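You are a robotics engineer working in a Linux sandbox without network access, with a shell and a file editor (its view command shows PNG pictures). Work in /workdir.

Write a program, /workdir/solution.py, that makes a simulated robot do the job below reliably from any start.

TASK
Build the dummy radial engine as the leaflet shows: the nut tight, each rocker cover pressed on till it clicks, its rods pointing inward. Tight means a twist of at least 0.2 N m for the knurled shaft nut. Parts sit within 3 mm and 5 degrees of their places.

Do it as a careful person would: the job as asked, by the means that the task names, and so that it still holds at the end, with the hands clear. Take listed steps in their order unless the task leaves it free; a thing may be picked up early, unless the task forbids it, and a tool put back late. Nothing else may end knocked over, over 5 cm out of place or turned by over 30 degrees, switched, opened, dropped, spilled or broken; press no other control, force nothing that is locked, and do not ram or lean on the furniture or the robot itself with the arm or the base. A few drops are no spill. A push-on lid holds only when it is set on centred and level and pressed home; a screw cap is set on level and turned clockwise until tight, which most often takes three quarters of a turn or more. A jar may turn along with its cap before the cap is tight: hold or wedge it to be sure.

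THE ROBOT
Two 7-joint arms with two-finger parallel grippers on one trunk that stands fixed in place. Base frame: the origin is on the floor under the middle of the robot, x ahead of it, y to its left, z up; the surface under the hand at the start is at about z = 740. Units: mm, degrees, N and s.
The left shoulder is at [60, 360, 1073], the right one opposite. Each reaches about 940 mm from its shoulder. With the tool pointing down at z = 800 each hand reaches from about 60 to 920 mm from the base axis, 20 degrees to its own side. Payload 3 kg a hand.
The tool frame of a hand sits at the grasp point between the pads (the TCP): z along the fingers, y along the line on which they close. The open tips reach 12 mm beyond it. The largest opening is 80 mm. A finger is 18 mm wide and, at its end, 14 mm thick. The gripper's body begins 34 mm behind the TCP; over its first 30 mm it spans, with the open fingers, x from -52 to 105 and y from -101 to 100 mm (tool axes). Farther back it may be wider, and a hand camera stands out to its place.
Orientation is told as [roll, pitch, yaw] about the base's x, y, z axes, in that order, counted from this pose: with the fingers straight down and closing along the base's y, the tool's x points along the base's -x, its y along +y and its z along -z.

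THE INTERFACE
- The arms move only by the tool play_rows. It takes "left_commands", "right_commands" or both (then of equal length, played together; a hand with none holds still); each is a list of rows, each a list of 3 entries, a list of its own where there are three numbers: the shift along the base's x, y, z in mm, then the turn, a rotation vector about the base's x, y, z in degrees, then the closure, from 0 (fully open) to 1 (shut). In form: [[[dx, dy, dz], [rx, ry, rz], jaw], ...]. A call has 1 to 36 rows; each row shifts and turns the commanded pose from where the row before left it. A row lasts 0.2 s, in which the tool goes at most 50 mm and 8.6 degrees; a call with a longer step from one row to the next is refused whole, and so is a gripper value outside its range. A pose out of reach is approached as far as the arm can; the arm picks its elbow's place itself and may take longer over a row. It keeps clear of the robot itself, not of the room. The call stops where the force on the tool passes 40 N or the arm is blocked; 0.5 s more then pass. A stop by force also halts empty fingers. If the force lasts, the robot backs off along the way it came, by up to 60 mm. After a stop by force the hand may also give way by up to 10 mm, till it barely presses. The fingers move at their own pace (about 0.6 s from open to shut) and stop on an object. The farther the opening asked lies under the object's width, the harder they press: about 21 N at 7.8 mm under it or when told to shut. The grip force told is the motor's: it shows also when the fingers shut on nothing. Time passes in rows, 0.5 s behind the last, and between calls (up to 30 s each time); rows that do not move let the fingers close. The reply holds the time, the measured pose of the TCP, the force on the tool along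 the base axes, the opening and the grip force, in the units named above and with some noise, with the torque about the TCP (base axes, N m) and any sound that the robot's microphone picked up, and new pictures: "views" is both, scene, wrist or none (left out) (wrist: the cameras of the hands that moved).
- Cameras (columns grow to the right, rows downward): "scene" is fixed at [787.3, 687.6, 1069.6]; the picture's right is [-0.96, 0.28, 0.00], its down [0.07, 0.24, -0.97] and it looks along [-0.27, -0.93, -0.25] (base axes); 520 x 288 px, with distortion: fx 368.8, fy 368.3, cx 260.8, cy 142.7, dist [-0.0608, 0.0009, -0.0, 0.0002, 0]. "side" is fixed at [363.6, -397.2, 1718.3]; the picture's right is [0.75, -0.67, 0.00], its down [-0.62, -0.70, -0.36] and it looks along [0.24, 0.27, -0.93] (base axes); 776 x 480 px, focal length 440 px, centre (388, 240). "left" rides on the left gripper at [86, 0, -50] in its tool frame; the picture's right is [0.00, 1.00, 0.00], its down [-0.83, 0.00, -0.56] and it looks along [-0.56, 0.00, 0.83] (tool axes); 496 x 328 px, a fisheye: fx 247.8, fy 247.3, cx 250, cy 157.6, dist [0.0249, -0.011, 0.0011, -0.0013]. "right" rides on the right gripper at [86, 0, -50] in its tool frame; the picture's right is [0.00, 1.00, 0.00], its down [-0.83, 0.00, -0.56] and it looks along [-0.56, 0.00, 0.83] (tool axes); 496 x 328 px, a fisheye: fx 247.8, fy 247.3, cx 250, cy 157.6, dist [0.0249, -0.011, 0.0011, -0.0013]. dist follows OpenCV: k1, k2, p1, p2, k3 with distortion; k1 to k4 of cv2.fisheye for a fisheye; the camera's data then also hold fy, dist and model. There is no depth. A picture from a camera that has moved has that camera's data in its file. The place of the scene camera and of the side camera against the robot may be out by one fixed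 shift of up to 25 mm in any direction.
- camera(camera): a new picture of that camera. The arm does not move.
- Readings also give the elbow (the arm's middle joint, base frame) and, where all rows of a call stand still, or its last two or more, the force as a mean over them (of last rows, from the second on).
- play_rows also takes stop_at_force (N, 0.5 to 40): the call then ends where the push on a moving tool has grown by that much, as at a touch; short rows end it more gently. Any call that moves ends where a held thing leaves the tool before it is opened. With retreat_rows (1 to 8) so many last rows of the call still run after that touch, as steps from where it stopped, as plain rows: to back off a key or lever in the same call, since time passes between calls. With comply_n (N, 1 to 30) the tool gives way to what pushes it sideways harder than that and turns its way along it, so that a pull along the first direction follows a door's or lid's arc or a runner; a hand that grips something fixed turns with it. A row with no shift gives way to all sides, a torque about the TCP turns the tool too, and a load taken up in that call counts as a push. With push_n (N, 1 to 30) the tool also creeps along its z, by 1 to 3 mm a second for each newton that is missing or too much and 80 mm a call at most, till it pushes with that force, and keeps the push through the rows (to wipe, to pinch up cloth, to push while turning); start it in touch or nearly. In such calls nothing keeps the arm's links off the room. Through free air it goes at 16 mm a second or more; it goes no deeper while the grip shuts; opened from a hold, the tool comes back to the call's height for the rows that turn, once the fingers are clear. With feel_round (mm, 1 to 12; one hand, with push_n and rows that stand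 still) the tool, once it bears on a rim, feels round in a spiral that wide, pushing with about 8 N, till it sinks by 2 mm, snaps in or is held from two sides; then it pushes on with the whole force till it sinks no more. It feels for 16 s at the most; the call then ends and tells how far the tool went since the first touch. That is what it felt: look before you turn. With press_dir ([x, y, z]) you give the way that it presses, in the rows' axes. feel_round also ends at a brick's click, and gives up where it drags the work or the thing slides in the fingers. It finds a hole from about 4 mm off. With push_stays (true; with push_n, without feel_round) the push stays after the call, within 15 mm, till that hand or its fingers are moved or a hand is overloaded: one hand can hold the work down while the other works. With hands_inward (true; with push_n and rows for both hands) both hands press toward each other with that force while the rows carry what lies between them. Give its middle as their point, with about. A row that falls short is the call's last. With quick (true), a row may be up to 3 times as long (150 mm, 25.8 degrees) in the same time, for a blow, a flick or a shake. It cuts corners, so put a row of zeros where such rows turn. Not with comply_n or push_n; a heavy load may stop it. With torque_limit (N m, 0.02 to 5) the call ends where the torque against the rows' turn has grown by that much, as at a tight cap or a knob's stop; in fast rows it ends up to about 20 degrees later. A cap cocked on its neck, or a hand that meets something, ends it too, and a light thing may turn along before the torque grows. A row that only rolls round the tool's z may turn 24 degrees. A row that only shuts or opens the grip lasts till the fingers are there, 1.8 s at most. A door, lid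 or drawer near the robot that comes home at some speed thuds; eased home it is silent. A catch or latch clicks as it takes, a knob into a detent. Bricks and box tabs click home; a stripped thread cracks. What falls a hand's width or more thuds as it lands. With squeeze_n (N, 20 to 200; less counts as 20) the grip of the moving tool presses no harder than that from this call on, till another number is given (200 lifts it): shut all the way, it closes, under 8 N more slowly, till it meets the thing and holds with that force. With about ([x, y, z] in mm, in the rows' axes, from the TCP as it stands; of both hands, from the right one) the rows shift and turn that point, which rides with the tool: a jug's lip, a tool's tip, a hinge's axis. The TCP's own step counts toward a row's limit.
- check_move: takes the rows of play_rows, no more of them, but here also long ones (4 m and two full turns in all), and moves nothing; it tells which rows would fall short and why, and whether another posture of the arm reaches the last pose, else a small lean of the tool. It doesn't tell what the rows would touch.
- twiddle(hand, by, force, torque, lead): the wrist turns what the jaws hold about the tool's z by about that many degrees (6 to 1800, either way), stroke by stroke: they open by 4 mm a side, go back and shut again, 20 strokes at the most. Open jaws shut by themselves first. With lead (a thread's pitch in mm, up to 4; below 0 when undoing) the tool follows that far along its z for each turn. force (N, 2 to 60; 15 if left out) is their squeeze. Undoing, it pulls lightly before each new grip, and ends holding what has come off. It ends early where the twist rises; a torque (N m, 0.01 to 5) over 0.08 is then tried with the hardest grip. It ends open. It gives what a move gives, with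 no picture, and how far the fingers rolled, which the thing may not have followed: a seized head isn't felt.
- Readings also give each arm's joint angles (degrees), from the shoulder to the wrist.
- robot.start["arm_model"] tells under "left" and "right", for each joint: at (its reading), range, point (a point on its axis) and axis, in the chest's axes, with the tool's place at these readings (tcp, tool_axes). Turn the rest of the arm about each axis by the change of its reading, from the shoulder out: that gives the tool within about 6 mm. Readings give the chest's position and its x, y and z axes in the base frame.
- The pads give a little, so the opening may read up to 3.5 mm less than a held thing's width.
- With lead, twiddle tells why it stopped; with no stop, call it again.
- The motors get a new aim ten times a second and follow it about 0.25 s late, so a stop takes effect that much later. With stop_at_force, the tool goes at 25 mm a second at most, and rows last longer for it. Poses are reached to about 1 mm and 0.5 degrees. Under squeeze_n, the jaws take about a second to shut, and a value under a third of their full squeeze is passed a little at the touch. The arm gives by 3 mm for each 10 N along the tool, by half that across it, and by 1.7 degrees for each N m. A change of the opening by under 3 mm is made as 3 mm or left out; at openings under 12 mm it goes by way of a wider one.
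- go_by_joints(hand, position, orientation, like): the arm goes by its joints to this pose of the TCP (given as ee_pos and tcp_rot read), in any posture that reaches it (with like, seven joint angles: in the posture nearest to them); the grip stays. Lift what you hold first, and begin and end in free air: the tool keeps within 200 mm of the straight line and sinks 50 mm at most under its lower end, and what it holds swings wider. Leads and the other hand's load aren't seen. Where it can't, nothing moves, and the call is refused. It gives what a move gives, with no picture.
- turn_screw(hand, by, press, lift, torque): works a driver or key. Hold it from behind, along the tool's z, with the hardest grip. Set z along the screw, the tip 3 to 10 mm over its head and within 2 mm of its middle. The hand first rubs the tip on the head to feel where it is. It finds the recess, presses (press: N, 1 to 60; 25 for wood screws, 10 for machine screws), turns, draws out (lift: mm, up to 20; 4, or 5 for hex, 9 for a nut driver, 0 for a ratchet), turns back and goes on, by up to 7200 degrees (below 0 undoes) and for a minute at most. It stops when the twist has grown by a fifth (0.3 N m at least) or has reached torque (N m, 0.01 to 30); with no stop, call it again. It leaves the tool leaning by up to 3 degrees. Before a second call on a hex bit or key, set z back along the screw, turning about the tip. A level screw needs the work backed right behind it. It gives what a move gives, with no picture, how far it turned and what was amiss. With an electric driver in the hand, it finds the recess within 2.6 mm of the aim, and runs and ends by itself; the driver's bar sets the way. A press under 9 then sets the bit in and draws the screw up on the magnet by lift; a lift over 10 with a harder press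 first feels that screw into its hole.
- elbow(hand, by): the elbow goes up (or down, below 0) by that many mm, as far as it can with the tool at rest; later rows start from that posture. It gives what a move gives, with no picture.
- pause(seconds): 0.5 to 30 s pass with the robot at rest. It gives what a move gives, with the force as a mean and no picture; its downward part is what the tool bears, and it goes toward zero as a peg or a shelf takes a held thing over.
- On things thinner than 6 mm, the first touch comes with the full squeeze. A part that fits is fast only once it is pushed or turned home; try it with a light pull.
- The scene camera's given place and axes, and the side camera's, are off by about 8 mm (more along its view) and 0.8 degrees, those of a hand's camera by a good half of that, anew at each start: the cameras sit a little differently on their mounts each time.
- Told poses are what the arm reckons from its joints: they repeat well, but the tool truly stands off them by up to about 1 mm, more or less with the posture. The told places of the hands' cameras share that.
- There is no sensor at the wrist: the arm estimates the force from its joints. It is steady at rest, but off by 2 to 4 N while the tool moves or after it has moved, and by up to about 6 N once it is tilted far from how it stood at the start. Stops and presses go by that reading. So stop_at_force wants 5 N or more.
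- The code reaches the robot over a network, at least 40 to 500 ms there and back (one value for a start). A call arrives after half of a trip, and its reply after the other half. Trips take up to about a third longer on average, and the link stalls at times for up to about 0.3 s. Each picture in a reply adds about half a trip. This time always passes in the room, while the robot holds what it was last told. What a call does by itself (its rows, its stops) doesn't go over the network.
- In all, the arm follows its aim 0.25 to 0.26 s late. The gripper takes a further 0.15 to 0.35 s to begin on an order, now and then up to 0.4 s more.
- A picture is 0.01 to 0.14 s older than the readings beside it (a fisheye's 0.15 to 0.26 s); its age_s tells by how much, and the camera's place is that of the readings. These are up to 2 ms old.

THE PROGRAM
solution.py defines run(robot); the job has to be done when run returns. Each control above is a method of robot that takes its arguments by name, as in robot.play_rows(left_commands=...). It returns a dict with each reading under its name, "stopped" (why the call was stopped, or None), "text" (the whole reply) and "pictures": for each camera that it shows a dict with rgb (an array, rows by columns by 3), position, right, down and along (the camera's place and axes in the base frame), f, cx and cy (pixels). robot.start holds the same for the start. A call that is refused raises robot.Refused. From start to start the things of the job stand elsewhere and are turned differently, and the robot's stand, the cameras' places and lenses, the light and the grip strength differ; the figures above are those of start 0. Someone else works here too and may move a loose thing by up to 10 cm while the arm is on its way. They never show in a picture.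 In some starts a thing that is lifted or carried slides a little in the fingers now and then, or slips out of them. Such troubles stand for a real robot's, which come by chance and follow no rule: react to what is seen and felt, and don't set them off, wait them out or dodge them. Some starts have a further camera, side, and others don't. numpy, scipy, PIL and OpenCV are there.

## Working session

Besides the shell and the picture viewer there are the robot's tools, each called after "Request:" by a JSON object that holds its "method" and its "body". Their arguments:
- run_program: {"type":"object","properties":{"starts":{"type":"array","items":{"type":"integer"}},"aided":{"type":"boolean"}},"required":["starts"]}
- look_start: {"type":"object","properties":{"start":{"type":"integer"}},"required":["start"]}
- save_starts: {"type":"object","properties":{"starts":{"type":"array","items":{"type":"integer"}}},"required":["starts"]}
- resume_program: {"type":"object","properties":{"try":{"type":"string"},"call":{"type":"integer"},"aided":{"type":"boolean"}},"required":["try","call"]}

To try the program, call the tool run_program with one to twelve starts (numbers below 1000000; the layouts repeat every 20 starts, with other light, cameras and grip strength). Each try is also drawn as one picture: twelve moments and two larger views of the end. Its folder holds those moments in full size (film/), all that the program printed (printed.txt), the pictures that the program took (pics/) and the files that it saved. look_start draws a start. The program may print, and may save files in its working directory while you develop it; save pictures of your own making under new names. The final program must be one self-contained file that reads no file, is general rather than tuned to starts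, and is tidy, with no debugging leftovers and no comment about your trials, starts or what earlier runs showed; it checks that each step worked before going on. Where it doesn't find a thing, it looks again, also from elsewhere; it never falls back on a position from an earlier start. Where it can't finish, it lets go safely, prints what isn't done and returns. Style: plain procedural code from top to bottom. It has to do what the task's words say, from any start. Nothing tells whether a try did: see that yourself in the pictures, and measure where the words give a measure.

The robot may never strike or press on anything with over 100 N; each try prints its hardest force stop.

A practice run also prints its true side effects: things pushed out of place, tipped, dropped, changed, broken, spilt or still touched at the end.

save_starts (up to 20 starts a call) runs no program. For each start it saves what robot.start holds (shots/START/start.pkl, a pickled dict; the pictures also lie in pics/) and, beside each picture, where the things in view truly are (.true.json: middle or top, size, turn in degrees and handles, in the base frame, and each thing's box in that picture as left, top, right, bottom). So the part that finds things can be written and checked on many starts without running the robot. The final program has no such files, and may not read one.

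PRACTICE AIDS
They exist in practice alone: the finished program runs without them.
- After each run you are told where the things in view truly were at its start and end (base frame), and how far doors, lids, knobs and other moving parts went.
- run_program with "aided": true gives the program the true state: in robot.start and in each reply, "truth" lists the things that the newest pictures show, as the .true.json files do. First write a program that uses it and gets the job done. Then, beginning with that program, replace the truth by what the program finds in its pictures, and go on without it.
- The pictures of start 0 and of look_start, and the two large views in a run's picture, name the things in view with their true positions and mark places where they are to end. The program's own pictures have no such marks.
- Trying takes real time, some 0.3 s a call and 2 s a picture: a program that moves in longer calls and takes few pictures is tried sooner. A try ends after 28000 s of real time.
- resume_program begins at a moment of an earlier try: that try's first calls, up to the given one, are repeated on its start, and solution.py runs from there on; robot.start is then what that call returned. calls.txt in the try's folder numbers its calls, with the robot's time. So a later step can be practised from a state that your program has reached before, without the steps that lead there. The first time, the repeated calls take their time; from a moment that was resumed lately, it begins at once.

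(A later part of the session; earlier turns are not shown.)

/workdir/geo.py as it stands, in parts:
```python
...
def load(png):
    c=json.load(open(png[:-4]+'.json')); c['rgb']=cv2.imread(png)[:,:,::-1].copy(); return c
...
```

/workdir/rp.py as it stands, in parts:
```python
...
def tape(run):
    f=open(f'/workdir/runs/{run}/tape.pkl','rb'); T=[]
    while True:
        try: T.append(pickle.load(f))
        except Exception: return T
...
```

```bash
cd /workdir; cat > jstat.py <<'EOF'
import pickle,glob,numpy as np
out={}
for f in sorted(glob.glob('runs/0[23]*/tape.pkl')):
    h=open(f,'rb'); L=[]
    while True:
        try: name,kw,r=pickle.load(h)
        except Exception: break
        r=dict(r); r.pop('pictures',None)
        if name=='start': r['arm_model']=r['arm_model']
        L.append((name,kw,r))
    out[f.split('/')[1]]=L
pickle.dump(out,open('slim.pkl','wb'))
EOF
python3 jstat.py; cat > /tmp/k.py <<'EOF'
import pickle,numpy as np
np.set_printoptions(linewidth=250,suppress=True,precision=0)
S=pickle.load(open('/workdir/slim.pkl','rb')); tot=0; big=[]
for run,L in S.items():
    for n in range(1,len(L)):
        name,kw,r=L[n]
        if name!='play_rows': continue
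        h='left' if 'left_commands' in kw else 'right'
        a,b=np.array(L[n-1][2][h+'_joint angles']),np.array(r[h+'_joint angles']); tot+=1
        e=np.linalg.norm(np.subtract(r[h+'_elbow'],L[n-1][2][h+'_elbow']))
        big.append(b[3])
        if abs(b[2]-a[2])>14: print(run[:3],run[9:],n,h[0],np.array(L[n-1][2][h+'_ee_pos']),np.array(r[h+'_ee_pos']),np.array(r[h+'_tcp_rot']),a,b,'elbow y %.0f'%r[h+'_elbow'][1],'STOP' if r['stopped'] else '')
print(tot,np.histogram(big,np.arange(160,176))[0])
EOF
python3 /tmp/k.py
```

```text
020 23 215 r [ 609. -133.  834.] [ 609. -133.  834.] [   0.    0. -180.] [ 23.  28.  -0. 118.   0.  34. -48.] [   1.   30.   21.  117.  -19.   36. -146.] elbow y -326 
020 23 216 r [ 609. -133.  834.] [ 608. -133.  834.] [  0.   0. -15.] [   1.   30.   21.  117.  -19.   36. -146.] [ 37.  29. -14. 118.  12.  35.  29.] elbow y -243 
020 23 220 r [ 608. -133.  834.] [ 609. -133.  835.] [  -0.    0. -180.] [ 41.  30. -18. 117.  16.  35.  49.] [  -1.   31.   23.  117.  -19.   36. -145.] elbow y -330 
020 23 221 r [ 609. -133.  835.] [ 608. -133.  834.] [  0.   0. -15.] [  -1.   31.   23.  117.  -19.   36. -145.] [ 36.  29. -13. 118.  11.  35.  30.] elbow y -245 
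020 23 225 r [ 608. -133.  834.] [ 609. -133.  834.] [   0.    0. -180.] [ 40.  30. -17. 117.  15.  35.  50.] [   0.   30.   22.  117.  -20.   36. -145.] elbow y -328 
020 23 226 r [ 609. -133.  834.] [ 608. -133.  834.] [  0.   0. -15.] [   0.   30.   22.  117.  -20.   36. -145.] [ 36.  29. -14. 118.  12.  35.  30.] elbow y -243 
020 23 230 r [ 608. -133.  834.] [ 609. -133.  835.] [   0.   -0. -180.] [ 40.  30. -18. 117.  15.  35.  50.] [  -1.   31.   23.  117.  -20.   36. -145.] elbow y -330 
020 23 231 r [ 609. -133.  835.] [ 608. -133.  834.] [  0.   0. -15.] [  -1.   31.   23.  117.  -20.   36. -145.] [ 35.  29. -13. 118.  11.  35.  30.] elbow y -246 
020 23 235 r [ 608. -133.  834.] [ 609. -133.  834.] [   0.    0. -180.] [ 40.  29. -17. 118.  14.  35.  51.] [  -0.   30.   23.  117.  -20.   36. -145.] elbow y -329 
020 23 236 r [ 609. -133.  834.] [ 608. -134.  834.] [  0.   0. -15.] [  -0.   30.   23.  117.  -20.   36. -145.] [ 36.  29. -13. 118.  11.  35.  30.] elbow y -245 
020 23 240 r [ 608. -133.  834.] [ 609. -133.  834.] [   0.    0. -179.] [ 40.  30. -17. 117.  15.  36.  50.] [   0.   30.   22.  117.  -20.   36. -145.] elbow y -329 
020 23 241 r [ 609. -133.  834.] [ 609. -133.  834.] [  0.   0. -15.] [   0.   30.   22.  117.  -20.   36. -145.] [ 36.  29. -14. 118.  12.  35.  30.] elbow y -244 
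020 23 245 r [ 608. -134.  834.] [ 609. -133.  835.] [  -0.   -0. -180.] [ 40.  29. -17. 118.  15.  35.  50.] [   0.   30.   22.  117.  -19.   36. -145.] elbow y -329 
020 23 246 r [ 609. -133.  835.] [ 609. -134.  835.] [  0.   0. -15.] [   0.   30.   22.  117.  -19.   36. -145.] [ 36.  29. -14. 118.  11.  35.  30.] elbow y -245 
020 23 250 r [ 609. -134.  835.] [ 609. -133.  834.] [   0.    0. -180.] [ 40.  29. -17. 117.  15.  35.  50.] [  -1.   31.   23.  117.  -20.   36. -144.] elbow y -331 
020 23 251 r [ 609. -133.  834.] [ 608. -134.  834.] [  0.   0. -15.] [  -1.   31.   23.  117.  -20.   36. -144.] [ 37.  29. -14. 118.  12.  35.  29.] elbow y -243 
020 23 255 r [ 608. -134.  834.] [ 609. -133.  835.] [  -0.    0. -179.] [ 40.  30. -18. 117.  16.  35.  49.] [  -1.   30.   23.  117.  -20.   36. -145.] elbow y -330 
020 23 256 r [ 609. -133.  835.] [ 608. -134.  835.] [  0.  -0. -15.] [  -1.   30.   23.  117.  -20.   36. -145.] [ 36.  29. -13. 118.  11.  35.  30.] elbow y -246 
020 23 260 r [ 609. -134.  835.] [ 609. -134.  835.] [  0.   0. 180.] [ 41.  30. -18. 117.  15.  35.  50.] [  -0.   30.   22.  117.  -20.   36. -144.] elbow y -329 
020 23 261 r [ 609. -134.  835.] [ 608. -134.  835.] [  0.  -0. -15.] [  -0.   30.   22.  117.  -20.   36. -144.] [ 36.  29. -13. 118.  11.  34.  30.] elbow y -246 
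020 23 265 r [ 609. -134.  835.] [ 609. -133.  834.] [   0.    0. -180.] [ 39.  29. -17. 118.  14.  35.  50.] [   0.   30.   22.  117.  -19.   36. -145.] elbow y -329 
020 23 266 r [ 609. -133.  834.] [ 608. -134.  835.] [ -0.   0. -16.] [   0.   30.   22.  117.  -19.   36. -145.] [ 36.  29. -14. 117.  11.  35.  30.] elbow y -243 
020 23 270 r [ 609. -134.  835.] [ 609. -133.  835.] [   0.    0. -180.] [ 40.  30. -18. 117.  15.  35.  50.] [  -1.   31.   23.  117.  -20.   36. -144.] elbow y -331 
020 23 271 r [ 609. -133.  835.] [ 609. -133.  834.] [  0.   0. -15.] [  -1.   31.   23.  117.  -20.   36. -144.] [ 35.  29. -12. 118.  10.  35.  30.] elbow y -247 
020 28 268 r [651. -92. 834.] [651. -91. 835.] [   0.    0. -180.] [ 23.  36.   1. 104.  -1.  40. -45.] [   4.   38.   22.  104.  -20.   42. -143.] elbow y -310 
020 28 269 r [651. -91. 835.] [651. -91. 834.] [  0.  -0. -15.] [   4.   38.   22.  104.  -20.   42. -143.] [ 38.  37. -15. 104.  13.  41.  31.] elbow y -220 
020 28 273 r [651. -91. 834.] [650. -92. 834.] [  0.   0. 180.] [ 42.  37. -18. 104.  17.  41.  52.] [   5.   38.   21.  104.  -20.   42. -143.] elbow y -309 
020 28 274 r [650. -92. 834.] [651. -91. 834.] [  0.  -0. -15.] [   5.   38.   21.  104.  -20.   42. -143.] [ 38.  37. -14. 104.  13.  41.  31.] elbow y -221 
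020 28 278 r [651. -92. 834.] [650. -92. 834.] [   0.    0. -180.] [ 41.  37. -18. 104.  17.  41.  52.] [   4.   38.   22.  104.  -20.   42. -143.] elbow y -310 
020 28 279 r [650. -92. 834.] [652. -91. 834.] [  0.  -0. -15.] [   4.   38.   22.  104.  -20.   42. -143.] [ 38.  37. -14. 104.  13.  41.  32.] elbow y -222 
020 28 283 r [651. -92. 834.] [650. -91. 834.] [  -0.   -0. -180.] [ 41.  37. -18. 104.  16.  41.  52.] [   4.   38.   22.  104.  -20.   42. -144.] elbow y -311 
020 28 284 r [650. -91. 834.] [651. -91. 834.] [  0.  -0. -15.] [   4.   38.   22.  104.  -20.   42. -144.] [ 38.  37. -14. 104.  13.  40.  32.] elbow y -221 
020 28 288 r [651. -92. 834.] [650. -91. 835.] [  -0.    0. -180.] [ 41.  37. -18. 104.  17.  41.  52.] [   4.   38.   22.  104.  -20.   42. -143.] elbow y -311 
020 28 289 r [650. -91. 835.] [652. -92. 835.] [  0.   0. -15.] [   4.   38.   22.  104.  -20.   42. -143.] [ 38.  37. -14. 104.  13.  41.  32.] elbow y -222 
020 28 293 r [651. -92. 834.] [650. -92. 835.] [   0.    0. -179.] [ 41.  37. -18. 104.  16.  41.  52.] [   4.   38.   22.  104.  -21.   42. -143.] elbow y -311 
020 28 294 r [650. -92. 835.] [651. -91. 834.] [  0.  -0. -15.] [   4.   38.   22.  104.  -21.   42. -143.] [ 37.  36. -14. 104.  13.  41.  32.] elbow y -223 
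020 28 298 r [651. -91. 834.] [650. -91. 834.] [  -0.    0. -180.] [ 42.  37. -19. 104.  18.  41.  51.] [   5.   38.   21.  104.  -20.   42. -144.] elbow y -309 
020 28 299 r [650. -91. 834.] [651. -92. 834.] [  0.   0. -15.] [   5.   38.   21.  104.  -20.   42. -144.] [ 38.  37. -14. 104.  13.  41.  31.] elbow y -221 
020 28 303 r [651. -92. 834.] [650. -92. 834.] [  -0.    0. -180.] [ 42.  37. -18. 104.  17.  41.  52.] [   4.   38.   22.  104.  -20.   41. -144.] elbow y -310 
020 28 304 r [650. -92. 834.] [651. -91. 834.] [  0.  -0. -16.] [   4.   38.   22.  104.  -20.   41. -144.] [ 38.  37. -15. 104.  13.  41.  32.] elbow y -221 
020 28 308 r [651. -92. 834.] [650. -91. 834.] [   0.    0. -179.] [ 42.  37. -18. 104.  17.  41.  52.] [   4.   38.   22.  104.  -20.   42. -144.] elbow y -310 
020 28 309 r [650. -91. 834.] [651. -91. 834.] [  0.  -0. -15.] [   4.   38.   22.  104.  -20.   42. -144.] [ 38.  37. -15. 104.  13.  41.  31.] elbow y -221 
020 28 313 r [651. -92. 834.] [650. -92. 835.] [  0.  -0. 180.] [ 42.  37. -18. 104.  17.  41.  51.] [   5.   38.   21.  104.  -19.   42. -143.] elbow y -310 
020 28 314 r [650. -92. 835.] [651. -92. 834.] [  0.  -0. -15.] [   5.   38.   21.  104.  -19.   42. -143.] [ 38.  37. -15. 104.  13.  40.  31.] elbow y -220 
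020 28 318 r [651. -91. 834.] [651. -92. 834.] [   0.    0. -180.] [ 42.  37. -19. 104.  17.  41.  51.] [   4.   38.   22.  104.  -20.   42. -143.] elbow y -310 
020 28 319 r [651. -92. 834.] [651. -91. 834.] [  0.   0. -15.] [   4.   38.   22.  104.  -20.   42. -143.] [ 37.  36. -14. 104.  13.  41.  31.] elbow y -222 
020 28 323 r [650. -91. 834.] [650. -92. 834.] [  -0.    0. -180.] [ 42.  37. -19. 104.  18.  42.  50.] [   4.   38.   22.  104.  -20.   42. -143.] elbow y -312 
020 28 324 r [650. -92. 834.] [651. -92. 834.] [  0.   0. -15.] [   4.   38.   22.  104.  -20.   42. -143.] [ 39.  37. -15. 104.  14.  41.  30.] elbow y -219 
020 28 399 r [ 517. -149.  756.] [ 517. -149.  915.] [  0.  12. 164.] [  31.   30.   -9.  137.  -36.    6. -105.] [  20.    4.    5.  142.  -19.   26. -122.] elbow y -317 
022 0 229 r [ 628. -131.  834.] [ 627. -131.  835.] [   0.    0. -179.] [ 21.  31.   0. 113.  -0.  36. -48.] [   2.   32.   21.  113.  -18.   38. -146.] elbow y -324 
022 0 230 r [ 627. -131.  835.] [ 627. -131.  834.] [  0.   0. -15.] [   2.   32.   21.  113.  -18.   38. -146.] [ 37.  32. -16. 113.  14.  37.  28.] elbow y -236 
022 0 234 r [ 627. -131.  834.] [ 628. -131.  835.] [   0.    0. -180.] [ 41.  32. -19. 113.  17.  37.  48.] [   0.   33.   22.  113.  -20.   38. -146.] elbow y -328 
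022 0 235 r [ 628. -131.  835.] [ 626. -131.  834.] [  0.   0. -15.] [   0.   33.   22.  113.  -20.   38. -146.] [ 36.  31. -14. 113.  13.  37.  29.] elbow y -240 
022 0 239 r [ 627. -131.  834.] [ 628. -131.  834.] [   0.    0. -179.] [ 40.  32. -18. 113.  16.  37.  50.] [   1.   33.   22.  113.  -20.   38. -146.] elbow y -327 
022 0 240 r [ 628. -131.  834.] [ 627. -131.  834.] [  0.   0. -15.] [   1.   33.   22.  113.  -20.   38. -146.] [ 36.  31. -14. 113.  12.  37.  29.] elbow y -240 
022 0 244 r [ 627. -131.  834.] [ 628. -130.  835.] [   0.   -0. -180.] [ 41.  32. -19. 113.  17.  37.  48.] [   0.   33.   22.  113.  -20.   38. -146.] elbow y -327 
022 0 245 r [ 628. -130.  835.] [ 627. -131.  834.] [  0.   0. -16.] [   0.   33.   22.  113.  -20.   38. -146.] [ 36.  31. -14. 113.  12.  36.  29.] elbow y -240 
022 0 249 r [ 627. -131.  834.] [ 628. -132.  834.] [  -0.    0. -180.] [ 41.  32. -19. 113.  17.  37.  49.] [   0.   33.   22.  113.  -19.   37. -146.] elbow y -328 
022 0 250 r [ 628. -132.  834.] [ 626. -131.  833.] [  0.   0. -15.] [   0.   33.   22.  113.  -19.   37. -146.] [ 36.  31. -14. 113.  12.  37.  29.] elbow y -240 
022 0 254 r [ 627. -130.  833.] [ 628. -131.  834.] [  -0.   -0. -179.] [ 41.  32. -20. 113.  17.  38.  49.] [   0.   33.   22.  113.  -19.   38. -146.] elbow y -327 
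022 0 255 r [ 628. -131.  834.] [ 627. -131.  834.] [  0.   0. -15.] [   0.   33.   22.  113.  -19.   38. -146.] [ 36.  32. -14. 113.  13.  37.  29.] elbow y -239 
022 0 259 r [ 627. -131.  834.] [ 628. -131.  835.] [   0.    0. -180.] [ 40.  32. -18. 113.  16.  37.  49.] [  -1.   33.   23.  113.  -20.   38. -145.] elbow y -330 
022 0 260 r [ 628. -131.  835.] [ 627. -131.  834.] [  0.   0. -15.] [  -1.   33.   23.  113.  -20.   38. -145.] [ 35.  31. -13. 113.  11.  36.  30.] elbow y -243 
022 0 264 r [ 627. -131.  834.] [ 628. -131.  834.] [   0.    0. -180.] [ 40.  32. -18. 113.  16.  37.  49.] [  -0.   33.   23.  113.  -20.   38. -145.] elbow y -329 
022 0 265 r [ 628. -131.  834.] [ 627. -131.  833.] [  0.   0. -15.] [  -0.   33.   23.  113.  -20.   38. -145.] [ 35.  31. -13. 113.  12.  36.  30.] elbow y -242 
022 0 269 r [ 628. -131.  833.] [ 628. -131.  835.] [   0.   -0. -180.] [ 39.  32. -17. 113.  15.  37.  50.] [  -0.   33.   23.  113.  -20.   38. -145.] elbow y -330 
022 0 270 r [ 628. -131.  835.] [ 627. -131.  834.] [  0.   0. -15.] [  -0.   33.   23.  113.  -20.   38. -145.] [ 35.  31. -13. 113.  11.  36.  30.] elbow y -242 
022 0 274 r [ 627. -131.  834.] [ 628. -131.  835.] [   0.    0. -180.] [ 39.  32. -17. 113.  15.  37.  50.] [  -2.   33.   24.  113.  -21.   38. -144.] elbow y -333 
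022 0 275 r [ 628. -131.  835.] [ 628. -131.  834.] [  0.   0. -15.] [  -2.   33.   24.  113.  -21.   38. -144.] [ 34.  31. -12. 113.  11.  36.  30.] elbow y -244 
022 0 279 r [ 628. -131.  834.] [ 628. -131.  834.] [   0.    0. -179.] [ 38.  32. -16. 113.  14.  37.  50.] [  -2.   34.   25.  113.  -22.   38. -144.] elbow y -335 
022 0 280 r [ 628. -131.  834.] [ 628. -131.  834.] [  0.   0. -15.] [  -2.   34.   25.  113.  -22.   38. -144.] [ 34.  31. -13. 113.  11.  36.  30.] elbow y -243 
022 0 284 r [ 628. -131.  834.] [ 629. -131.  835.] [  -0.    0. -179.] [ 38.  32. -17. 113.  15.  37.  50.] [  -2.   33.   24.  113.  -22.   38. -144.] elbow y -334 
022 0 285 r [ 629. -131.  835.] [ 628. -131.  834.] [  0.  -0. -15.] [  -2.   33.   24.  113.  -22.   38. -144.] [ 34.  31. -12. 113.  10.  36.  30.] elbow y -245 
022 0 392 r [ 583. -186.  915.] [ 583. -186.  806.] [ 25.   0. -45.] [ 24.  10.  -3. 138.  48.  14.  21.] [ 10.  28.  14. 129.  76.   3.  -9.] elbow y -302 
022 0 394 r [ 572. -200.  792.] [ 572. -200.  915.] [ 25.   0. -45.] [  6.  29.  18. 129.  85.   2. -20.] [ 17.   8.   4. 140.  48.  13.  20.] elbow y -319 
022 0 495 r [ 575. -201.  780.] [ 574. -201.  889.] [ -0. -20. -10.] [ 29.  30. -17. 133. -52.  -0.  78.] [ 16.  12.  -2. 139. -36.  13.  59.] elbow y -321 
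022 0 1129 l [482.  21. 769.] [482.  21. 915.] [ -0. -30.  45.] [ 91.  45. -43. 126.  -2.  24. 102.] [105.  26. -61. 129. -12.  39. 101.] elbow y 172 
022 22 543 r [ 515. -385.  801.] [ 515. -385.  772.] [ -0. -20. -30.] [ 20.  23. -31. 142. -86.  -4. 109.] [ -24.   25.   13.  138. -103.   12.  118.] elbow y -427 STOP
022 22 643 r [ 515. -386.  756.] [ 514. -385.  870.] [ -0. -20. -20.] [ 36.  39. -45. 146. -51. -24.  75.] [ 12.   6. -22. 153. -49.   2.  59.] elbow y -367 
023 101 239 r [579. -80. 834.] [578. -80. 835.] [   0.    0. -179.] [ 27.  28.   2. 119.  -1.  34. -41.] [   7.   30.   21.  118.  -18.   35. -140.] elbow y -304 
023 101 240 r [578. -80. 835.] [578. -80. 834.] [ -0.   0. -15.] [   7.   30.   21.  118.  -18.   35. -140.] [ 43.  28. -14. 119.  12.  34.  35.] elbow y -225 
023 101 244 r [578. -80. 834.] [578. -80. 835.] [  -0.   -0. -179.] [ 48.  29. -20. 118.  16.  35.  55.] [   6.   30.   22.  118.  -18.   35. -140.] elbow y -305 
023 101 245 r [578. -80. 835.] [578. -80. 834.] [ -0.  -0. -15.] [   6.   30.   22.  118.  -18.   35. -140.] [ 44.  29. -16. 118.  13.  34.  35.] elbow y -221 
023 101 249 r [578. -80. 834.] [578. -80. 835.] [   0.    0. -179.] [ 48.  29. -19. 118.  17.  35.  55.] [   6.   30.   22.  118.  -19.   35. -140.] elbow y -304 
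023 101 250 r [578. -80. 835.] [578. -80. 834.] [  0.   0. -15.] [   6.   30.   22.  118.  -19.   35. -140.] [ 44.  29. -15. 119.  13.  34.  35.] elbow y -223 
023 101 254 r [578. -80. 834.] [578. -80. 835.] [   0.    0. -180.] [ 48.  29. -19. 118.  16.  35.  55.] [   6.   30.   22.  118.  -19.   35. -139.] elbow y -305 
023 101 255 r [578. -80. 835.] [578. -80. 834.] [  0.  -0. -15.] [   6.   30.   22.  118.  -19.   35. -139.] [ 44.  29. -15. 119.  13.  34.  35.] elbow y -223 
023 101 259 r [578. -80. 834.] [578. -80. 834.] [   0.    0. -179.] [ 48.  29. -19. 118.  16.  35.  55.] [   8.   29.   21.  118.  -18.   35. -140.] elbow y -302 
023 101 260 r [578. -80. 834.] [578. -80. 834.] [  0.   0. -15.] [   8.   29.   21.  118.  -18.   35. -140.] [ 43.  28. -14. 118.  12.  34.  35.] elbow y -224 
023 101 264 r [578. -80. 834.] [578. -80. 835.] [  -0.   -0. -180.] [ 47.  29. -18. 118.  16.  35.  55.] [   7.   30.   21.  118.  -18.   35. -140.] elbow y -303 
023 101 265 r [578. -80. 835.] [578. -80. 834.] [  0.  -0. -15.] [   7.   30.   21.  118.  -18.   35. -140.] [ 43.  28. -14. 119.  12.  34.  35.] elbow y -224 
023 101 269 r [578. -80. 834.] [578. -80. 835.] [   0.   -0. -180.] [ 48.  29. -20. 118.  17.  35.  54.] [   7.   30.   22.  118.  -18.   36. -140.] elbow y -304 
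< truncated lines 93-1189 >
... 28. -16. 120.  14.  34.  59.] [  32.   28.   17.  120.  -14.   34. -102.] elbow y 226 
031 155 547 l [443. -75. 834.] [445. -75. 834.] [ 0. -0. 20.] [  25.   29.   23.  120.  -19.   35. -138.] [ 66.  28. -18. 120.  14.  34.  59.] elbow y 171 
031 155 548 l [445. -75. 834.] [444. -75. 834.] [   0.   -0. -160.] [ 66.  28. -18. 120.  14.  34.  59.] [  31.   28.   17.  120.  -14.   34. -102.] elbow y 227 
031 155 554 l [444. -75. 834.] [445. -75. 835.] [-0.  0. 21.] [  25.   29.   24.  120.  -20.   35. -138.] [ 66.  28. -17. 120.  15.  34.  59.] elbow y 172 
031 155 555 l [445. -75. 835.] [443. -75. 834.] [  -0.   -0. -160.] [ 66.  28. -17. 120.  15.  34.  59.] [  31.   28.   17.  120.  -14.   34. -102.] elbow y 227 
031 155 561 l [444. -75. 834.] [445. -75. 834.] [ 0.  0. 20.] [  25.   29.   24.  120.  -20.   35. -138.] [ 66.  28. -17. 120.  14.  34.  59.] elbow y 172 
031 155 562 l [445. -75. 834.] [444. -75. 834.] [   0.    0. -160.] [ 66.  28. -17. 120.  14.  34.  59.] [  31.   28.   17.  120.  -14.   34. -102.] elbow y 227 
031 155 568 l [444. -75. 834.] [445. -75. 835.] [-0.  0. 20.] [  23.   29.   25.  120.  -21.   35. -137.] [ 64.  28. -16. 120.  13.  34.  60.] elbow y 174 
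031 155 569 l [445. -75. 835.] [443. -75. 834.] [  -0.    0. -160.] [ 64.  28. -16. 120.  13.  34.  60.] [  32.   28.   16.  120.  -14.   34. -102.] elbow y 225 
031 155 575 l [444. -75. 834.] [444. -75. 834.] [ 0. -0. 20.] [  24.   29.   24.  120.  -21.   35. -137.] [ 64.  28. -15. 120.  12.  33.  60.] elbow y 175 
031 155 576 l [444. -75. 834.] [444. -75. 833.] [   0.    0. -160.] [ 64.  28. -15. 120.  12.  33.  60.] [  31.   28.   18.  120.  -15.   34. -101.] elbow y 228 
031 155 582 l [444. -75. 833.] [445. -74. 834.] [-0. -0. 20.] [  22.   30.   26.  120.  -22.   35. -137.] [ 64.  27. -15. 120.  13.  33.  60.] elbow y 175 
031 155 583 l [445. -74. 834.] [444. -75. 834.] [  -0.   -0. -160.] [ 64.  27. -15. 120.  13.  33.  60.] [  31.   28.   17.  120.  -14.   34. -101.] elbow y 227 
031 155 589 l [445. -75. 835.] [444. -75. 834.] [ 0.  0. 20.] [  23.   29.   25.  120.  -22.   35. -137.] [ 65.  28. -16. 120.  13.  34.  60.] elbow y 174 
031 155 590 l [444. -75. 834.] [444. -74. 834.] [  -0.    0. -160.] [ 65.  28. -16. 120.  13.  34.  60.] [  30.   28.   18.  120.  -15.   34. -102.] elbow y 229 
031 155 596 l [445. -75. 834.] [444. -75. 834.] [ 0.  0. 20.] [  24.   29.   24.  120.  -21.   35. -137.] [ 65.  28. -16. 120.  14.  34.  60.] elbow y 173 
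031 155 597 l [444. -75. 834.] [444. -74. 834.] [  -0.   -0. -160.] [ 65.  28. -16. 120.  14.  34.  60.] [  30.   28.   18.  120.  -15.   34. -101.] elbow y 229 
031 155 685 r [ 323. -219.  756.] [ 420. -218.  874.] [  0.  12. 170.] [ -12.   20.   27.  158. -118.   15.  -40.] [  84.   27.  -70.  137. -136.  -29.  -10.] elbow y -203 
031 156 241 r [ 406. -178.  834.] [ 406. -178.  834.] [   0.    0. -180.] [ 34.   5.  -6. 158.   1.  18.  67.] [  12.    5.   14.  158.   -4.   18. -150.] elbow y -317 
031 156 248 r [ 405. -180.  833.] [ 406. -178.  834.] [   0.    0. -180.] [ 29.   5.  -2. 158.   1.  18.  67.] [   9.    5.   18.  158.   -5.   18. -149.] elbow y -319 
031 156 249 r [ 406. -178.  834.] [ 405. -180.  833.] [0. 0. 0.] [   9.    5.   18.  158.   -5.   18. -149.] [ 23.   4.   4. 158.  -1.  18.  28.] elbow y -312 
031 156 255 r [ 405. -180.  833.] [ 406. -178.  834.] [  -0.    0. -180.] [ 26.   4.   1. 158.   0.  18.  68.] [   6.    5.   21.  158.   -5.   18. -149.] elbow y -321 
031 156 256 r [ 406. -178.  834.] [ 405. -180.  833.] [-0.  0. -0.] [   6.    5.   21.  158.   -5.   18. -149.] [ 21.   4.   6. 158.  -2.  18.  29.] elbow y -313 
031 156 262 r [ 405. -179.  833.] [ 406. -178.  834.] [  -0.   -0. -180.] [ 24.   5.   3. 158.  -0.  18.  67.] [   3.    5.   23.  158.   -6.   18. -149.] elbow y -322 
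031 156 263 r [ 406. -178.  834.] [ 405. -180.  834.] [-0.  0.  0.] [   3.    5.   23.  158.   -6.   18. -149.] [ 20.   4.   8. 158.  -2.  18.  29.] elbow y -314 
031 156 269 r [ 405. -179.  834.] [ 406. -178.  834.] [  -0.    0. -179.] [ 23.   4.   4. 158.  -1.  18.  68.] [   2.    5.   24.  158.   -6.   18. -148.] elbow y -323 
031 156 270 r [ 406. -178.  834.] [ 405. -180.  834.] [0. 0. 0.] [   2.    5.   24.  158.   -6.   18. -148.] [ 19.   4.   8. 158.  -2.  18.  29.] elbow y -315 
031 156 276 r [ 405. -179.  833.] [ 406. -178.  835.] [   0.    0. -180.] [ 22.   4.   5. 158.  -1.  18.  68.] [   2.    5.   25.  158.   -7.   18. -147.] elbow y -323 
031 156 277 r [ 406. -178.  835.] [ 405. -180.  834.] [0. 0. 0.] [   2.    5.   25.  158.   -7.   18. -147.] [ 18.   5.   9. 158.  -2.  18.  29.] elbow y -315 
031 156 283 r [ 405. -179.  833.] [ 406. -178.  834.] [   0.    0. -179.] [ 21.   5.   6. 158.  -2.  18.  69.] [   0.    5.   26.  158.   -7.   18. -148.] elbow y -324 
031 156 284 r [ 406. -178.  834.] [ 404. -180.  834.] [0. 0. 0.] [   0.    5.   26.  158.   -7.   18. -148.] [ 17.   4.  10. 158.  -2.  18.  29.] elbow y -315 
031 156 290 r [ 405. -179.  833.] [ 406. -178.  834.] [  -0.   -0. -180.] [ 21.   5.   7. 158.  -2.  18.  69.] [  -0.    5.   26.  158.   -7.   18. -148.] elbow y -324 
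031 156 291 r [ 406. -178.  834.] [ 405. -179.  833.] [0. 0. 0.] [  -0.    5.   26.  158.   -7.   18. -148.] [ 17.   5.  10. 158.  -2.  18.  29.] elbow y -315 
031 156 297 r [ 405. -179.  833.] [ 406. -178.  834.] [  -0.    0. -179.] [ 20.   5.   7. 158.  -2.  18.  69.] [  -1.    5.   27.  158.   -7.   18. -148.] elbow y -324 
031 156 298 r [ 406. -178.  834.] [ 405. -179.  834.] [-0.  0.  0.] [  -1.    5.   27.  158.   -7.   18. -148.] [ 17.   5.  10. 158.  -2.  18.  29.] elbow y -315 
031 156 304 r [ 405. -179.  833.] [ 406. -178.  835.] [   0.    0. -179.] [ 20.   5.   7. 158.  -2.  18.  69.] [  -0.    5.   27.  158.   -8.   18. -147.] elbow y -324 
031 156 305 r [ 406. -178.  835.] [ 405. -179.  834.] [0. 0. 0.] [  -0.    5.   27.  158.   -8.   18. -147.] [ 16.   4.  11. 158.  -2.  18.  29.] elbow y -316 
031 156 311 r [ 406. -180.  834.] [ 406. -179.  835.] [  -0.    0. -179.] [ 20.   4.   7. 158.  -2.  18.  69.] [  -1.    5.   27.  158.   -7.   18. -148.] elbow y -325 
031 156 312 r [ 406. -179.  835.] [ 407. -179.  834.] [ 0. -0.  0.] [  -1.    5.   27.  158.   -7.   18. -148.] [ 16.   5.  11. 158.  -3.  18.  30.] elbow y -316 
031 156 318 r [ 406. -179.  834.] [ 406. -178.  834.] [   0.   -0. -179.] [ 20.   4.   8. 158.  -2.  18.  69.] [  -1.    5.   27.  158.   -8.   18. -147.] elbow y -324 
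031 156 319 r [ 406. -178.  834.] [ 406. -177.  834.] [ 0. -0.  0.] [  -1.    5.   27.  158.   -8.   18. -147.] [ 16.   4.  11. 158.  -3.  18.  30.] elbow y -315 
031 156 377 r [ 507. -329.  755.] [ 506. -330.  874.] [  0.  12. 161.] [  11.   28.  -15.  144.  -60.   -4. -102.] [ -16.    3.   17.  154.  -24.   13. -136.] elbow y -363 
031 157 144 l [422. 294. 834.] [423. 295. 804.] [  0. -10.   0.] [  2.   2.   2. 166. -28.   2.  32.] [ 16.  11. -16. 162. -51.  -4.  52.] elbow y 344 
031 157 145 l [423. 295. 804.] [423. 295. 759.] [  0. -10.   0.] [ 16.  11. -16. 162. -51.  -4.  52.] [ 33.  25. -31. 158. -49. -16.  55.] elbow y 287 
031 157 147 l [423. 295. 759.] [422. 295. 835.] [  0. -10.   0.] [ 33.  25. -31. 158. -49. -16.  55.] [ -1.   2.   5. 166. -29.   2.  33.] elbow y 354 
031 157 240 r [542. -84. 835.] [541. -84. 835.] [   0.    0. -179.] [ 51.  25. -20. 126.  16.  31.  59.] [   8.   25.   21.  126.  -17.   32. -139.] elbow y -303 
031 157 241 r [541. -84. 835.] [541. -85. 834.] [0. 0. 0.] [   8.   25.   21.  126.  -17.   32. -139.] [ 43.  24. -13. 126.  10.  31.  22.] elbow y -235 
031 157 247 r [541. -85. 833.] [541. -85. 835.] [   0.   -0. -180.] [ 50.  25. -20. 126.  16.  31.  59.] [   9.   25.   20.  126.  -16.   32. -140.] elbow y -300 
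031 157 248 r [541. -85. 835.] [541. -85. 835.] [ 0. -0.  0.] [   9.   25.   20.  126.  -16.   32. -140.] [ 43.  24. -12. 126.  10.  31.  23.] elbow y -237 
031 157 254 r [541. -85. 835.] [541. -84. 834.] [   0.    0. -180.] [ 50.  25. -19. 126.  15.  32.  60.] [  10.   25.   19.  126.  -16.   31. -139.] elbow y -299 
031 157 255 r [541. -84. 834.] [541. -85. 834.] [0. 0. 0.] [  10.   25.   19.  126.  -16.   31. -139.] [ 43.  24. -13. 126.  10.  31.  23.] elbow y -235 
031 157 261 r [541. -85. 834.] [542. -84. 835.] [   0.    0. -180.] [ 50.  25. -19. 126.  16.  32.  59.] [   8.   25.   21.  126.  -17.   32. -139.] elbow y -302 
031 157 262 r [542. -84. 835.] [541. -85. 834.] [0. 0. 0.] [   8.   25.   21.  126.  -17.   32. -139.] [ 44.  24. -13. 126.  11.  31.  22.] elbow y -234 
031 157 268 r [541. -85. 834.] [541. -84. 835.] [  -0.    0. -180.] [ 51.  25. -20. 126.  16.  32.  58.] [   8.   25.   21.  126.  -16.   32. -139.] elbow y -303 
031 157 269 r [541. -84. 835.] [542. -85. 834.] [-0.  0.  0.] [   8.   25.   21.  126.  -16.   32. -139.] [ 42.  24. -12. 126.   9.  31.  24.] elbow y -237 
031 157 275 r [541. -85. 834.] [541. -84. 834.] [  -0.   -0. -179.] [ 50.  25. -20. 126.  16.  32.  59.] [   7.   25.   22.  126.  -17.   32. -139.] elbow y -304 
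031 157 276 r [541. -84. 834.] [542. -85. 834.] [-0. -0.  0.] [   7.   25.   22.  126.  -17.   32. -139.] [ 43.  24. -13. 126.  10.  31.  23.] elbow y -235 
031 157 282 r [541. -85. 833.] [541. -84. 834.] [   0.    0. -179.] [ 50.  25. -20. 126.  16.  32.  59.] [   8.   25.   21.  126.  -17.   32. -139.] elbow y -303 
031 157 283 r [541. -84. 834.] [541. -85. 834.] [0. 0. 0.] [   8.   25.   21.  126.  -17.   32. -139.] [ 43.  24. -13. 126.  10.  31.  23.] elbow y -235 
031 157 289 r [541. -85. 834.] [541. -85. 834.] [   0.    0. -179.] [ 50.  25. -20. 126.  16.  31.  59.] [   9.   25.   20.  126.  -16.   31. -140.] elbow y -301 
031 157 290 r [541. -85. 834.] [542. -86. 834.] [0. 0. 0.] [   9.   25.   20.  126.  -16.   31. -140.] [ 42.  24. -12. 126.  10.  31.  22.] elbow y -237 
031 157 296 r [542. -86. 834.] [541. -85. 834.] [   0.    0. -180.] [ 50.  25. -19. 126.  15.  31.  59.] [   9.   25.   20.  126.  -16.   32. -139.] elbow y -300 
031 157 297 r [541. -85. 834.] [541. -86. 834.] [0. 0. 0.] [   9.   25.   20.  126.  -16.   32. -139.] [ 42.  24. -12. 126.  10.  31.  23.] elbow y -237 
031 157 303 r [541. -86. 834.] [541. -85. 834.] [   0.    0. -179.] [ 50.  25. -19. 126.  15.  31.  59.] [   8.   25.   20.  126.  -16.   32. -139.] elbow y -302 
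031 157 304 r [541. -85. 834.] [542. -86. 834.] [-0.  0.  0.] [   8.   25.   20.  126.  -16.   32. -139.] [ 42.  24. -12. 126.   9.  31.  23.] elbow y -237 
031 157 310 r [541. -85. 834.] [541. -84. 834.] [  -0.   -0. -179.] [ 51.  25. -20. 126.  16.  32.  58.] [   8.   25.   21.  126.  -17.   32. -140.] elbow y -303 
031 157 311 r [541. -84. 834.] [541. -84. 834.] [-0.  0.  0.] [   8.   25.   21.  126.  -17.   32. -140.] [ 44.  24. -13. 126.  10.  31.  23.] elbow y -234 
031 157 317 r [542. -84. 834.] [541. -84. 834.] [  -0.    0. -180.] [ 50.  25. -20. 126.  16.  32.  58.] [   8.   25.   21.  126.  -17.   32. -139.] elbow y -303 
031 157 318 r [541. -84. 834.] [541. -83. 834.] [ 0. -0.  0.] [   8.   25.   21.  126.  -17.   32. -139.] [ 43.  24. -13. 126.  10.  31.  22.] elbow y -235 
031 158 254 r [450. -81. 835.] [450. -80. 834.] [  -0.    0. -170.] [ 53.  15. -16. 141.  10.  24.  58.] [  16.   16.   18.  141.  -11.   24. -147.] elbow y -292 
031 158 255 r [450. -80. 834.] [449. -81. 834.] [-0.  0. 10.] [  16.   16.   18.  141.  -11.   24. -147.] [ 48.  15. -11. 141.   7.  24.  21.] elbow y -252 
031 158 261 r [449. -81. 834.] [450. -80. 834.] [   0.    0. -170.] [ 54.  16. -17. 141.  11.  25.  58.] [  15.   16.   19.  141.  -12.   24. -146.] elbow y -293 
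031 158 262 r [450. -80. 834.] [449. -81. 834.] [ 0.  0. 10.] [  15.   16.   19.  141.  -12.   24. -146.] [ 46.  15. -10. 141.   6.  24.  21.] elbow y -255 
031 158 268 r [449. -81. 834.] [450. -80. 834.] [   0.    0. -170.] [ 53.  15. -16. 141.  10.  24.  58.] [  16.   15.   18.  141.  -11.   24. -146.] elbow y -291 
031 158 269 r [450. -80. 834.] [450. -81. 834.] [ 0.  0. 10.] [  16.   15.   18.  141.  -11.   24. -146.] [ 47.  15. -11. 141.   7.  24.  21.] elbow y -253 
031 158 275 r [450. -81. 834.] [451. -80. 835.] [   0.    0. -170.] [ 54.  15. -17. 141.  11.  25.  58.] [  15.   16.   19.  141.  -12.   25. -146.] elbow y -293 
031 158 276 r [451. -80. 835.] [449. -81. 834.] [ 0.  0. 10.] [  15.   16.   19.  141.  -12.   25. -146.] [ 46.  15. -10. 141.   6.  24.  21.] elbow y -254 
031 158 282 r [449. -81. 834.] [450. -80. 835.] [   0.    0. -169.] [ 56.  16. -18. 141.  12.  25.  57.] [  16.   15.   18.  141.  -12.   24. -146.] elbow y -291 
031 158 283 r [450. -80. 835.] [450. -81. 834.] [-0.  0. 10.] [  16.   15.   18.  141.  -12.   24. -146.] [ 48.  15. -11. 141.   7.  24.  21.] elbow y -253 
031 158 289 r [450. -81. 834.] [450. -80. 835.] [   0.    0. -170.] [ 54.  15. -17. 141.  10.  24.  58.] [  16.   15.   18.  141.  -11.   24. -146.] elbow y -291 
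031 158 290 r [450. -80. 835.] [450. -81. 834.] [ 0.  0. 10.] [  16.   15.   18.  141.  -11.   24. -146.] [ 48.  15. -11. 141.   7.  24.  20.] elbow y -252 
031 158 296 r [450. -81. 834.] [450. -81. 834.] [   0.    0. -169.] [ 54.  16. -17. 141.  11.  24.  58.] [  17.   15.   17.  141.  -11.   24. -147.] elbow y -290 
031 158 297 r [450. -81. 834.] [450. -81. 834.] [ 0.  0. 10.] [  17.   15.   17.  141.  -11.   24. -147.] [ 48.  15. -12. 141.   8.  24.  20.] elbow y -252 
031 158 303 r [450. -81. 834.] [450. -80. 834.] [  -0.    0. -170.] [ 54.  15. -17. 141.  12.  24.  57.] [  15.   16.   19.  141.  -12.   24. -146.] elbow y -293 
031 158 304 r [450. -80. 834.] [449. -81. 834.] [ 0.  0. 10.] [  15.   16.   19.  141.  -12.   24. -146.] [ 47.  15. -10. 141.   6.  24.  21.] elbow y -254 
031 158 310 r [450. -81. 834.] [450. -80. 835.] [  -0.   -0. -170.] [ 55.  16. -18. 141.  12.  25.  57.] [  15.   16.   19.  141.  -11.   25. -147.] elbow y -292 
031 158 311 r [450. -80. 835.] [450. -81. 834.] [-0. -0. 10.] [  15.   16.   19.  141.  -11.   25. -147.] [ 48.  15. -11. 141.   6.  24.  21.] elbow y -253 
031 158 317 r [450. -81. 834.] [450. -79. 834.] [  -0.    0. -169.] [ 54.  15. -17. 141.  11.  24.  58.] [  16.   16.   18.  141.  -11.   24. -147.] elbow y -290 
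031 158 318 r [450. -79. 834.] [451. -81. 834.] [ 0.  0. 10.] [  16.   16.   18.  141.  -11.   24. -147.] [ 48.  15. -11. 141.   7.  24.  21.] elbow y -252 
031 158 324 r [450. -81. 834.] [450. -81. 834.] [   0.    0. -169.] [ 55.  15. -17. 141.  10.  25.  58.] [  14.   16.   20.  141.  -13.   25. -146.] elbow y -294 
031 158 325 r [450. -81. 834.] [450. -81. 834.] [ 0.  0. 10.] [  14.   16.   20.  141.  -13.   25. -146.] [ 46.  15. -10. 141.   6.  24.  21.] elbow y -254 
031 158 331 r [450. -81. 834.] [450. -80. 835.] [   0.    0. -169.] [ 53.  15. -16. 141.  10.  25.  58.] [  13.   16.   20.  141.  -14.   25. -145.] elbow y -295 
031 158 332 r [450. -80. 835.] [451. -81. 834.] [ 0.  0. 10.] [  13.   16.   20.  141.  -14.   25. -145.] [ 45.  15.  -9. 141.   5.  24.  22.] elbow y -255 
24869 [ 98  63  89 114  48  48  47  39  40  17  12   7   3   6   0]
```

```bash
cd /workdir; cat > /tmp/k.py <<'EOF'
import pickle,numpy as np
S=pickle.load(open('/workdir/slim.pkl','rb'))
f=lambda v:' '.join('%d'%round(x) for x in v)
for run,L in S.items():
    if run<'023': continue
    for n in range(1,len(L)):
        name,kw,r=L[n]
        if name!='play_rows': continue
        h='left' if 'left_commands' in kw else 'right'
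        a,b=np.array(L[n-1][2][h+'_joint angles']),np.array(r[h+'_joint angles'])
        turn=np.abs(np.array([x[1] for x in kw[h+'_commands']]).sum(0)).max()
        if turn<20 and (abs(b[2]-a[2])>18 or b[3]>170.5): print(run[:3],run[9:],n,h[0],f(L[n-1][2][h+'_ee_pos']),'>',f(r[h+'_ee_pos']),'|',f(r[h+'_tcp_rot']),'|',f(a),'>',f(b),'ey %.0f'%r[h+'_elbow'][1],'STOP' if r['stopped'] else '')
EOF
python3 /tmp/k.py | cut -c1-170
```

```text
023 111 289 r 455 -346 755 > 455 -346 874 | 0 12 178 | 11 25 -12 158 -17 -15 -160 > -6 -4 7 164 -2 7 -174 ey -355 
025 136 426 r 420 -391 915 > 374 -390 833 | 0 0 87 | -4 -16 -1 163 0 33 -92 > -4 -4 -2 171 -1 13 -92 ey -366 
025 136 458 r 385 -339 754 > 420 -339 865 | 0 -10 20 | 43 23 -24 153 116 10 -114 > -11 -7 19 168 27 9 -38 ey -341 
026 125 520 r 371 -437 804 > 371 -437 759 | 0 -10 -70 | 6 6 -29 166 -65 5 111 > 29 26 -48 163 -57 -13 112 ey -321 
026 127 280 r 420 -385 915 > 333 -384 830 | 0 0 0 | -25 -17 23 162 12 34 -13 > -61 -18 74 174 57 20 -43 ey -256 
026 127 281 r 333 -384 830 > 332 -384 799 | 0 0 0 | -61 -18 74 174 57 20 -43 > -84 -29 104 168 83 28 -60 ey -183 
026 127 284 r 332 -384 754 > 420 -384 874 | 0 0 0 | -99 -39 122 163 100 33 -72 > -77 -35 84 159 58 42 -44 ey -172 
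027 131 130 l 420 244 915 > 341 244 834 | 0 0 -154 | 20 -12 -2 160 -1 33 -135 > 23 -6 0 173 0 13 -131 ey 342 
027 131 131 l 341 244 834 > 341 244 804 | 0 0 -154 | 23 -6 0 173 0 13 -131 > 23 2 0 172 0 6 -132 ey 323 
027 131 403 r 420 -283 915 > 343 -283 834 | 0 -10 80 | 31 -16 -23 163 6 29 -77 > 21 -7 1 174 47 12 -104 ey -344 
027 131 407 r 344 -283 758 > 420 -284 864 | 0 -10 81 | 25 17 1 159 100 8 -154 > -24 -6 39 162 36 22 -100 ey -326 
027 133 361 r 420 -222 915 > 351 -221 831 | 0 12 162 | 3 -14 21 164 -8 20 -131 > 17 -1 -2 168 -65 7 -82 ey -340 
027 134 647 r 420 -406 915 > 365 -406 829 | 0 0 169 | -4 -15 -4 162 -1 33 -175 > -4 -4 -5 172 -1 12 -177 ey -371 
027 134 648 r 365 -406 829 > 364 -405 800 | 0 0 170 | -4 -4 -5 172 -1 12 -177 > -3 4 -5 171 4 5 -181 ey -371 
028 131 188 l 420 244 915 > 341 244 834 | 0 0 -154 | 19 -12 -1 160 -1 33 -135 > 21 -6 1 173 0 13 -131 ey 341 
028 131 189 l 341 244 834 > 342 244 804 | 0 0 -154 | 21 -6 1 173 0 13 -131 > 20 3 2 172 0 6 -132 ey 324 
028 135 336 r 420 -268 915 > 363 -268 829 | 0 0 -174 | 16 -14 -2 161 -1 33 -171 > 18 -3 -1 171 0 12 -169 ey -342 
028 135 396 r 420 -346 915 > 329 -347 831 | 0 15 -41 | 2 -10 -3 154 12 48 30 > 4 -8 -3 171 20 29 23 ey -362 
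028 135 411 r 420 -219 915 > 323 -219 830 | 0 12 169 | 1 -15 23 165 -3 19 -143 > -9 -4 25 172 -70 4 -84 ey -334 
030 147 283 r 420 -384 915 > 332 -384 829 | 0 0 0 | -25 -17 23 162 12 33 -12 > -61 -18 75 174 58 21 -43 ey -253 
030 147 284 r 332 -384 829 > 331 -385 799 | 0 0 0 | -61 -18 75 174 58 21 -43 > -84 -30 104 169 84 29 -61 ey -177 
030 147 287 r 330 -385 754 > 420 -385 874 | 0 0 0 | -98 -40 122 163 100 33 -72 > -77 -35 84 159 58 42 -44 ey -171 
030 147 439 r 420 -292 915 > 383 -292 831 | 0 12 154 | -8 -18 23 168 -2 20 -137 > 3 0 -2 167 -67 6 -86 ey -358 
030 149 534 r 420 -190 915 > 381 -190 831 | 0 12 155 | -16 -15 46 161 2 23 -126 > -47 8 66 160 -66 18 -72 ey -365 
031 151 176 r 420 300 915 > 275 300 911 | 0 0 0 | 60 46 1 72 -1 62 62 > 38 44 43 90 -34 59 91 ey -153 
031 151 188 r 420 290 915 > 264 290 871 | 0 0 -180 | 59 45 2 75 -2 60 -118 > 40 45 39 94 -34 54 -88 ey -148 
031 151 653 r 454 -348 755 > 454 -348 874 | 0 12 178 | 11 25 -12 158 -18 -16 -160 > -5 -4 7 165 -3 7 -174 ey -356 
031 151 720 r 420 -286 915 > 343 -285 834 | 0 -10 80 | 32 -17 -25 164 6 29 -77 > 16 -7 6 174 50 12 -107 ey -340 
031 151 724 r 343 -286 758 > 420 -286 864 | 0 -10 80 | 19 17 6 159 101 7 -155 > -28 -6 42 162 37 22 -100 ey -323 
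031 153 393 r 420 -222 915 > 352 -222 831 | 0 12 162 | 2 -15 22 164 -8 20 -132 > 15 -1 0 168 -64 7 -83 ey -340 
031 154 182 l 402 102 755 > 403 102 856 | 0 -20 -60 | 36 27 8 136 127 3 -145 > 17 7 29 154 68 2 -83 ey 291 STOP
031 154 736 r 420 -444 915 > 419 -444 914 | 0 12 177 | -10 -17 -3 169 4 17 -194 > 33 -26 -58 166 -48 24 -158 ey -472 STOP
031 154 787 r 420 -405 915 > 366 -405 829 | 0 0 169 | -5 -15 -2 162 -1 32 -176 > -5 -4 -3 172 -2 12 -176 ey -370 
031 154 788 r 366 -405 829 > 365 -405 799 | 0 0 170 | -5 -4 -3 172 -2 12 -176 > -5 4 -3 171 2 5 -179 ey -373 
031 154 890 r 420 -274 915 > 332 -274 834 | 0 -10 100 | 34 -15 -25 161 7 33 -96 > 8 -8 16 174 45 17 -120 ey -334 
031 154 894 r 331 -275 758 > 421 -275 864 | 0 -10 101 | 8 16 19 162 86 5 -161 > -27 -5 41 160 31 26 -115 ey -327 
031 155 652 r 420 -268 915 > 362 -268 829 | 0 0 -175 | 17 -14 -2 161 -1 33 -170 > 18 -3 -1 171 -1 13 -168 ey -342 
031 155 681 r 420 -220 915 > 324 -220 831 | 0 12 169 | 2 -15 22 165 -4 19 -142 > -9 -4 25 172 -69 4 -84 ey -333 
031 155 685 r 323 -219 756 > 420 -218 874 | 0 12 170 | -12 20 27 158 -118 15 -40 > 84 27 -70 137 -136 -29 -10 ey -203 
031 156 377 r 507 -329 755 > 506 -330 874 | 0 12 161 | 11 28 -15 144 -60 -4 -102 > -16 3 17 154 -24 13 -136 ey -363 
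031 156 433 r 420 -388 915 > 374 -388 832 | 0 0 87 | -4 -15 -1 162 0 33 -92 > -4 -4 -2 171 0 13 -92 ey -366 
031 157 147 l 423 295 759 > 422 295 835 | 0 -10 0 | 33 25 -31 158 -49 -16 55 > -1 2 5 166 -29 2 33 ey 354 
```

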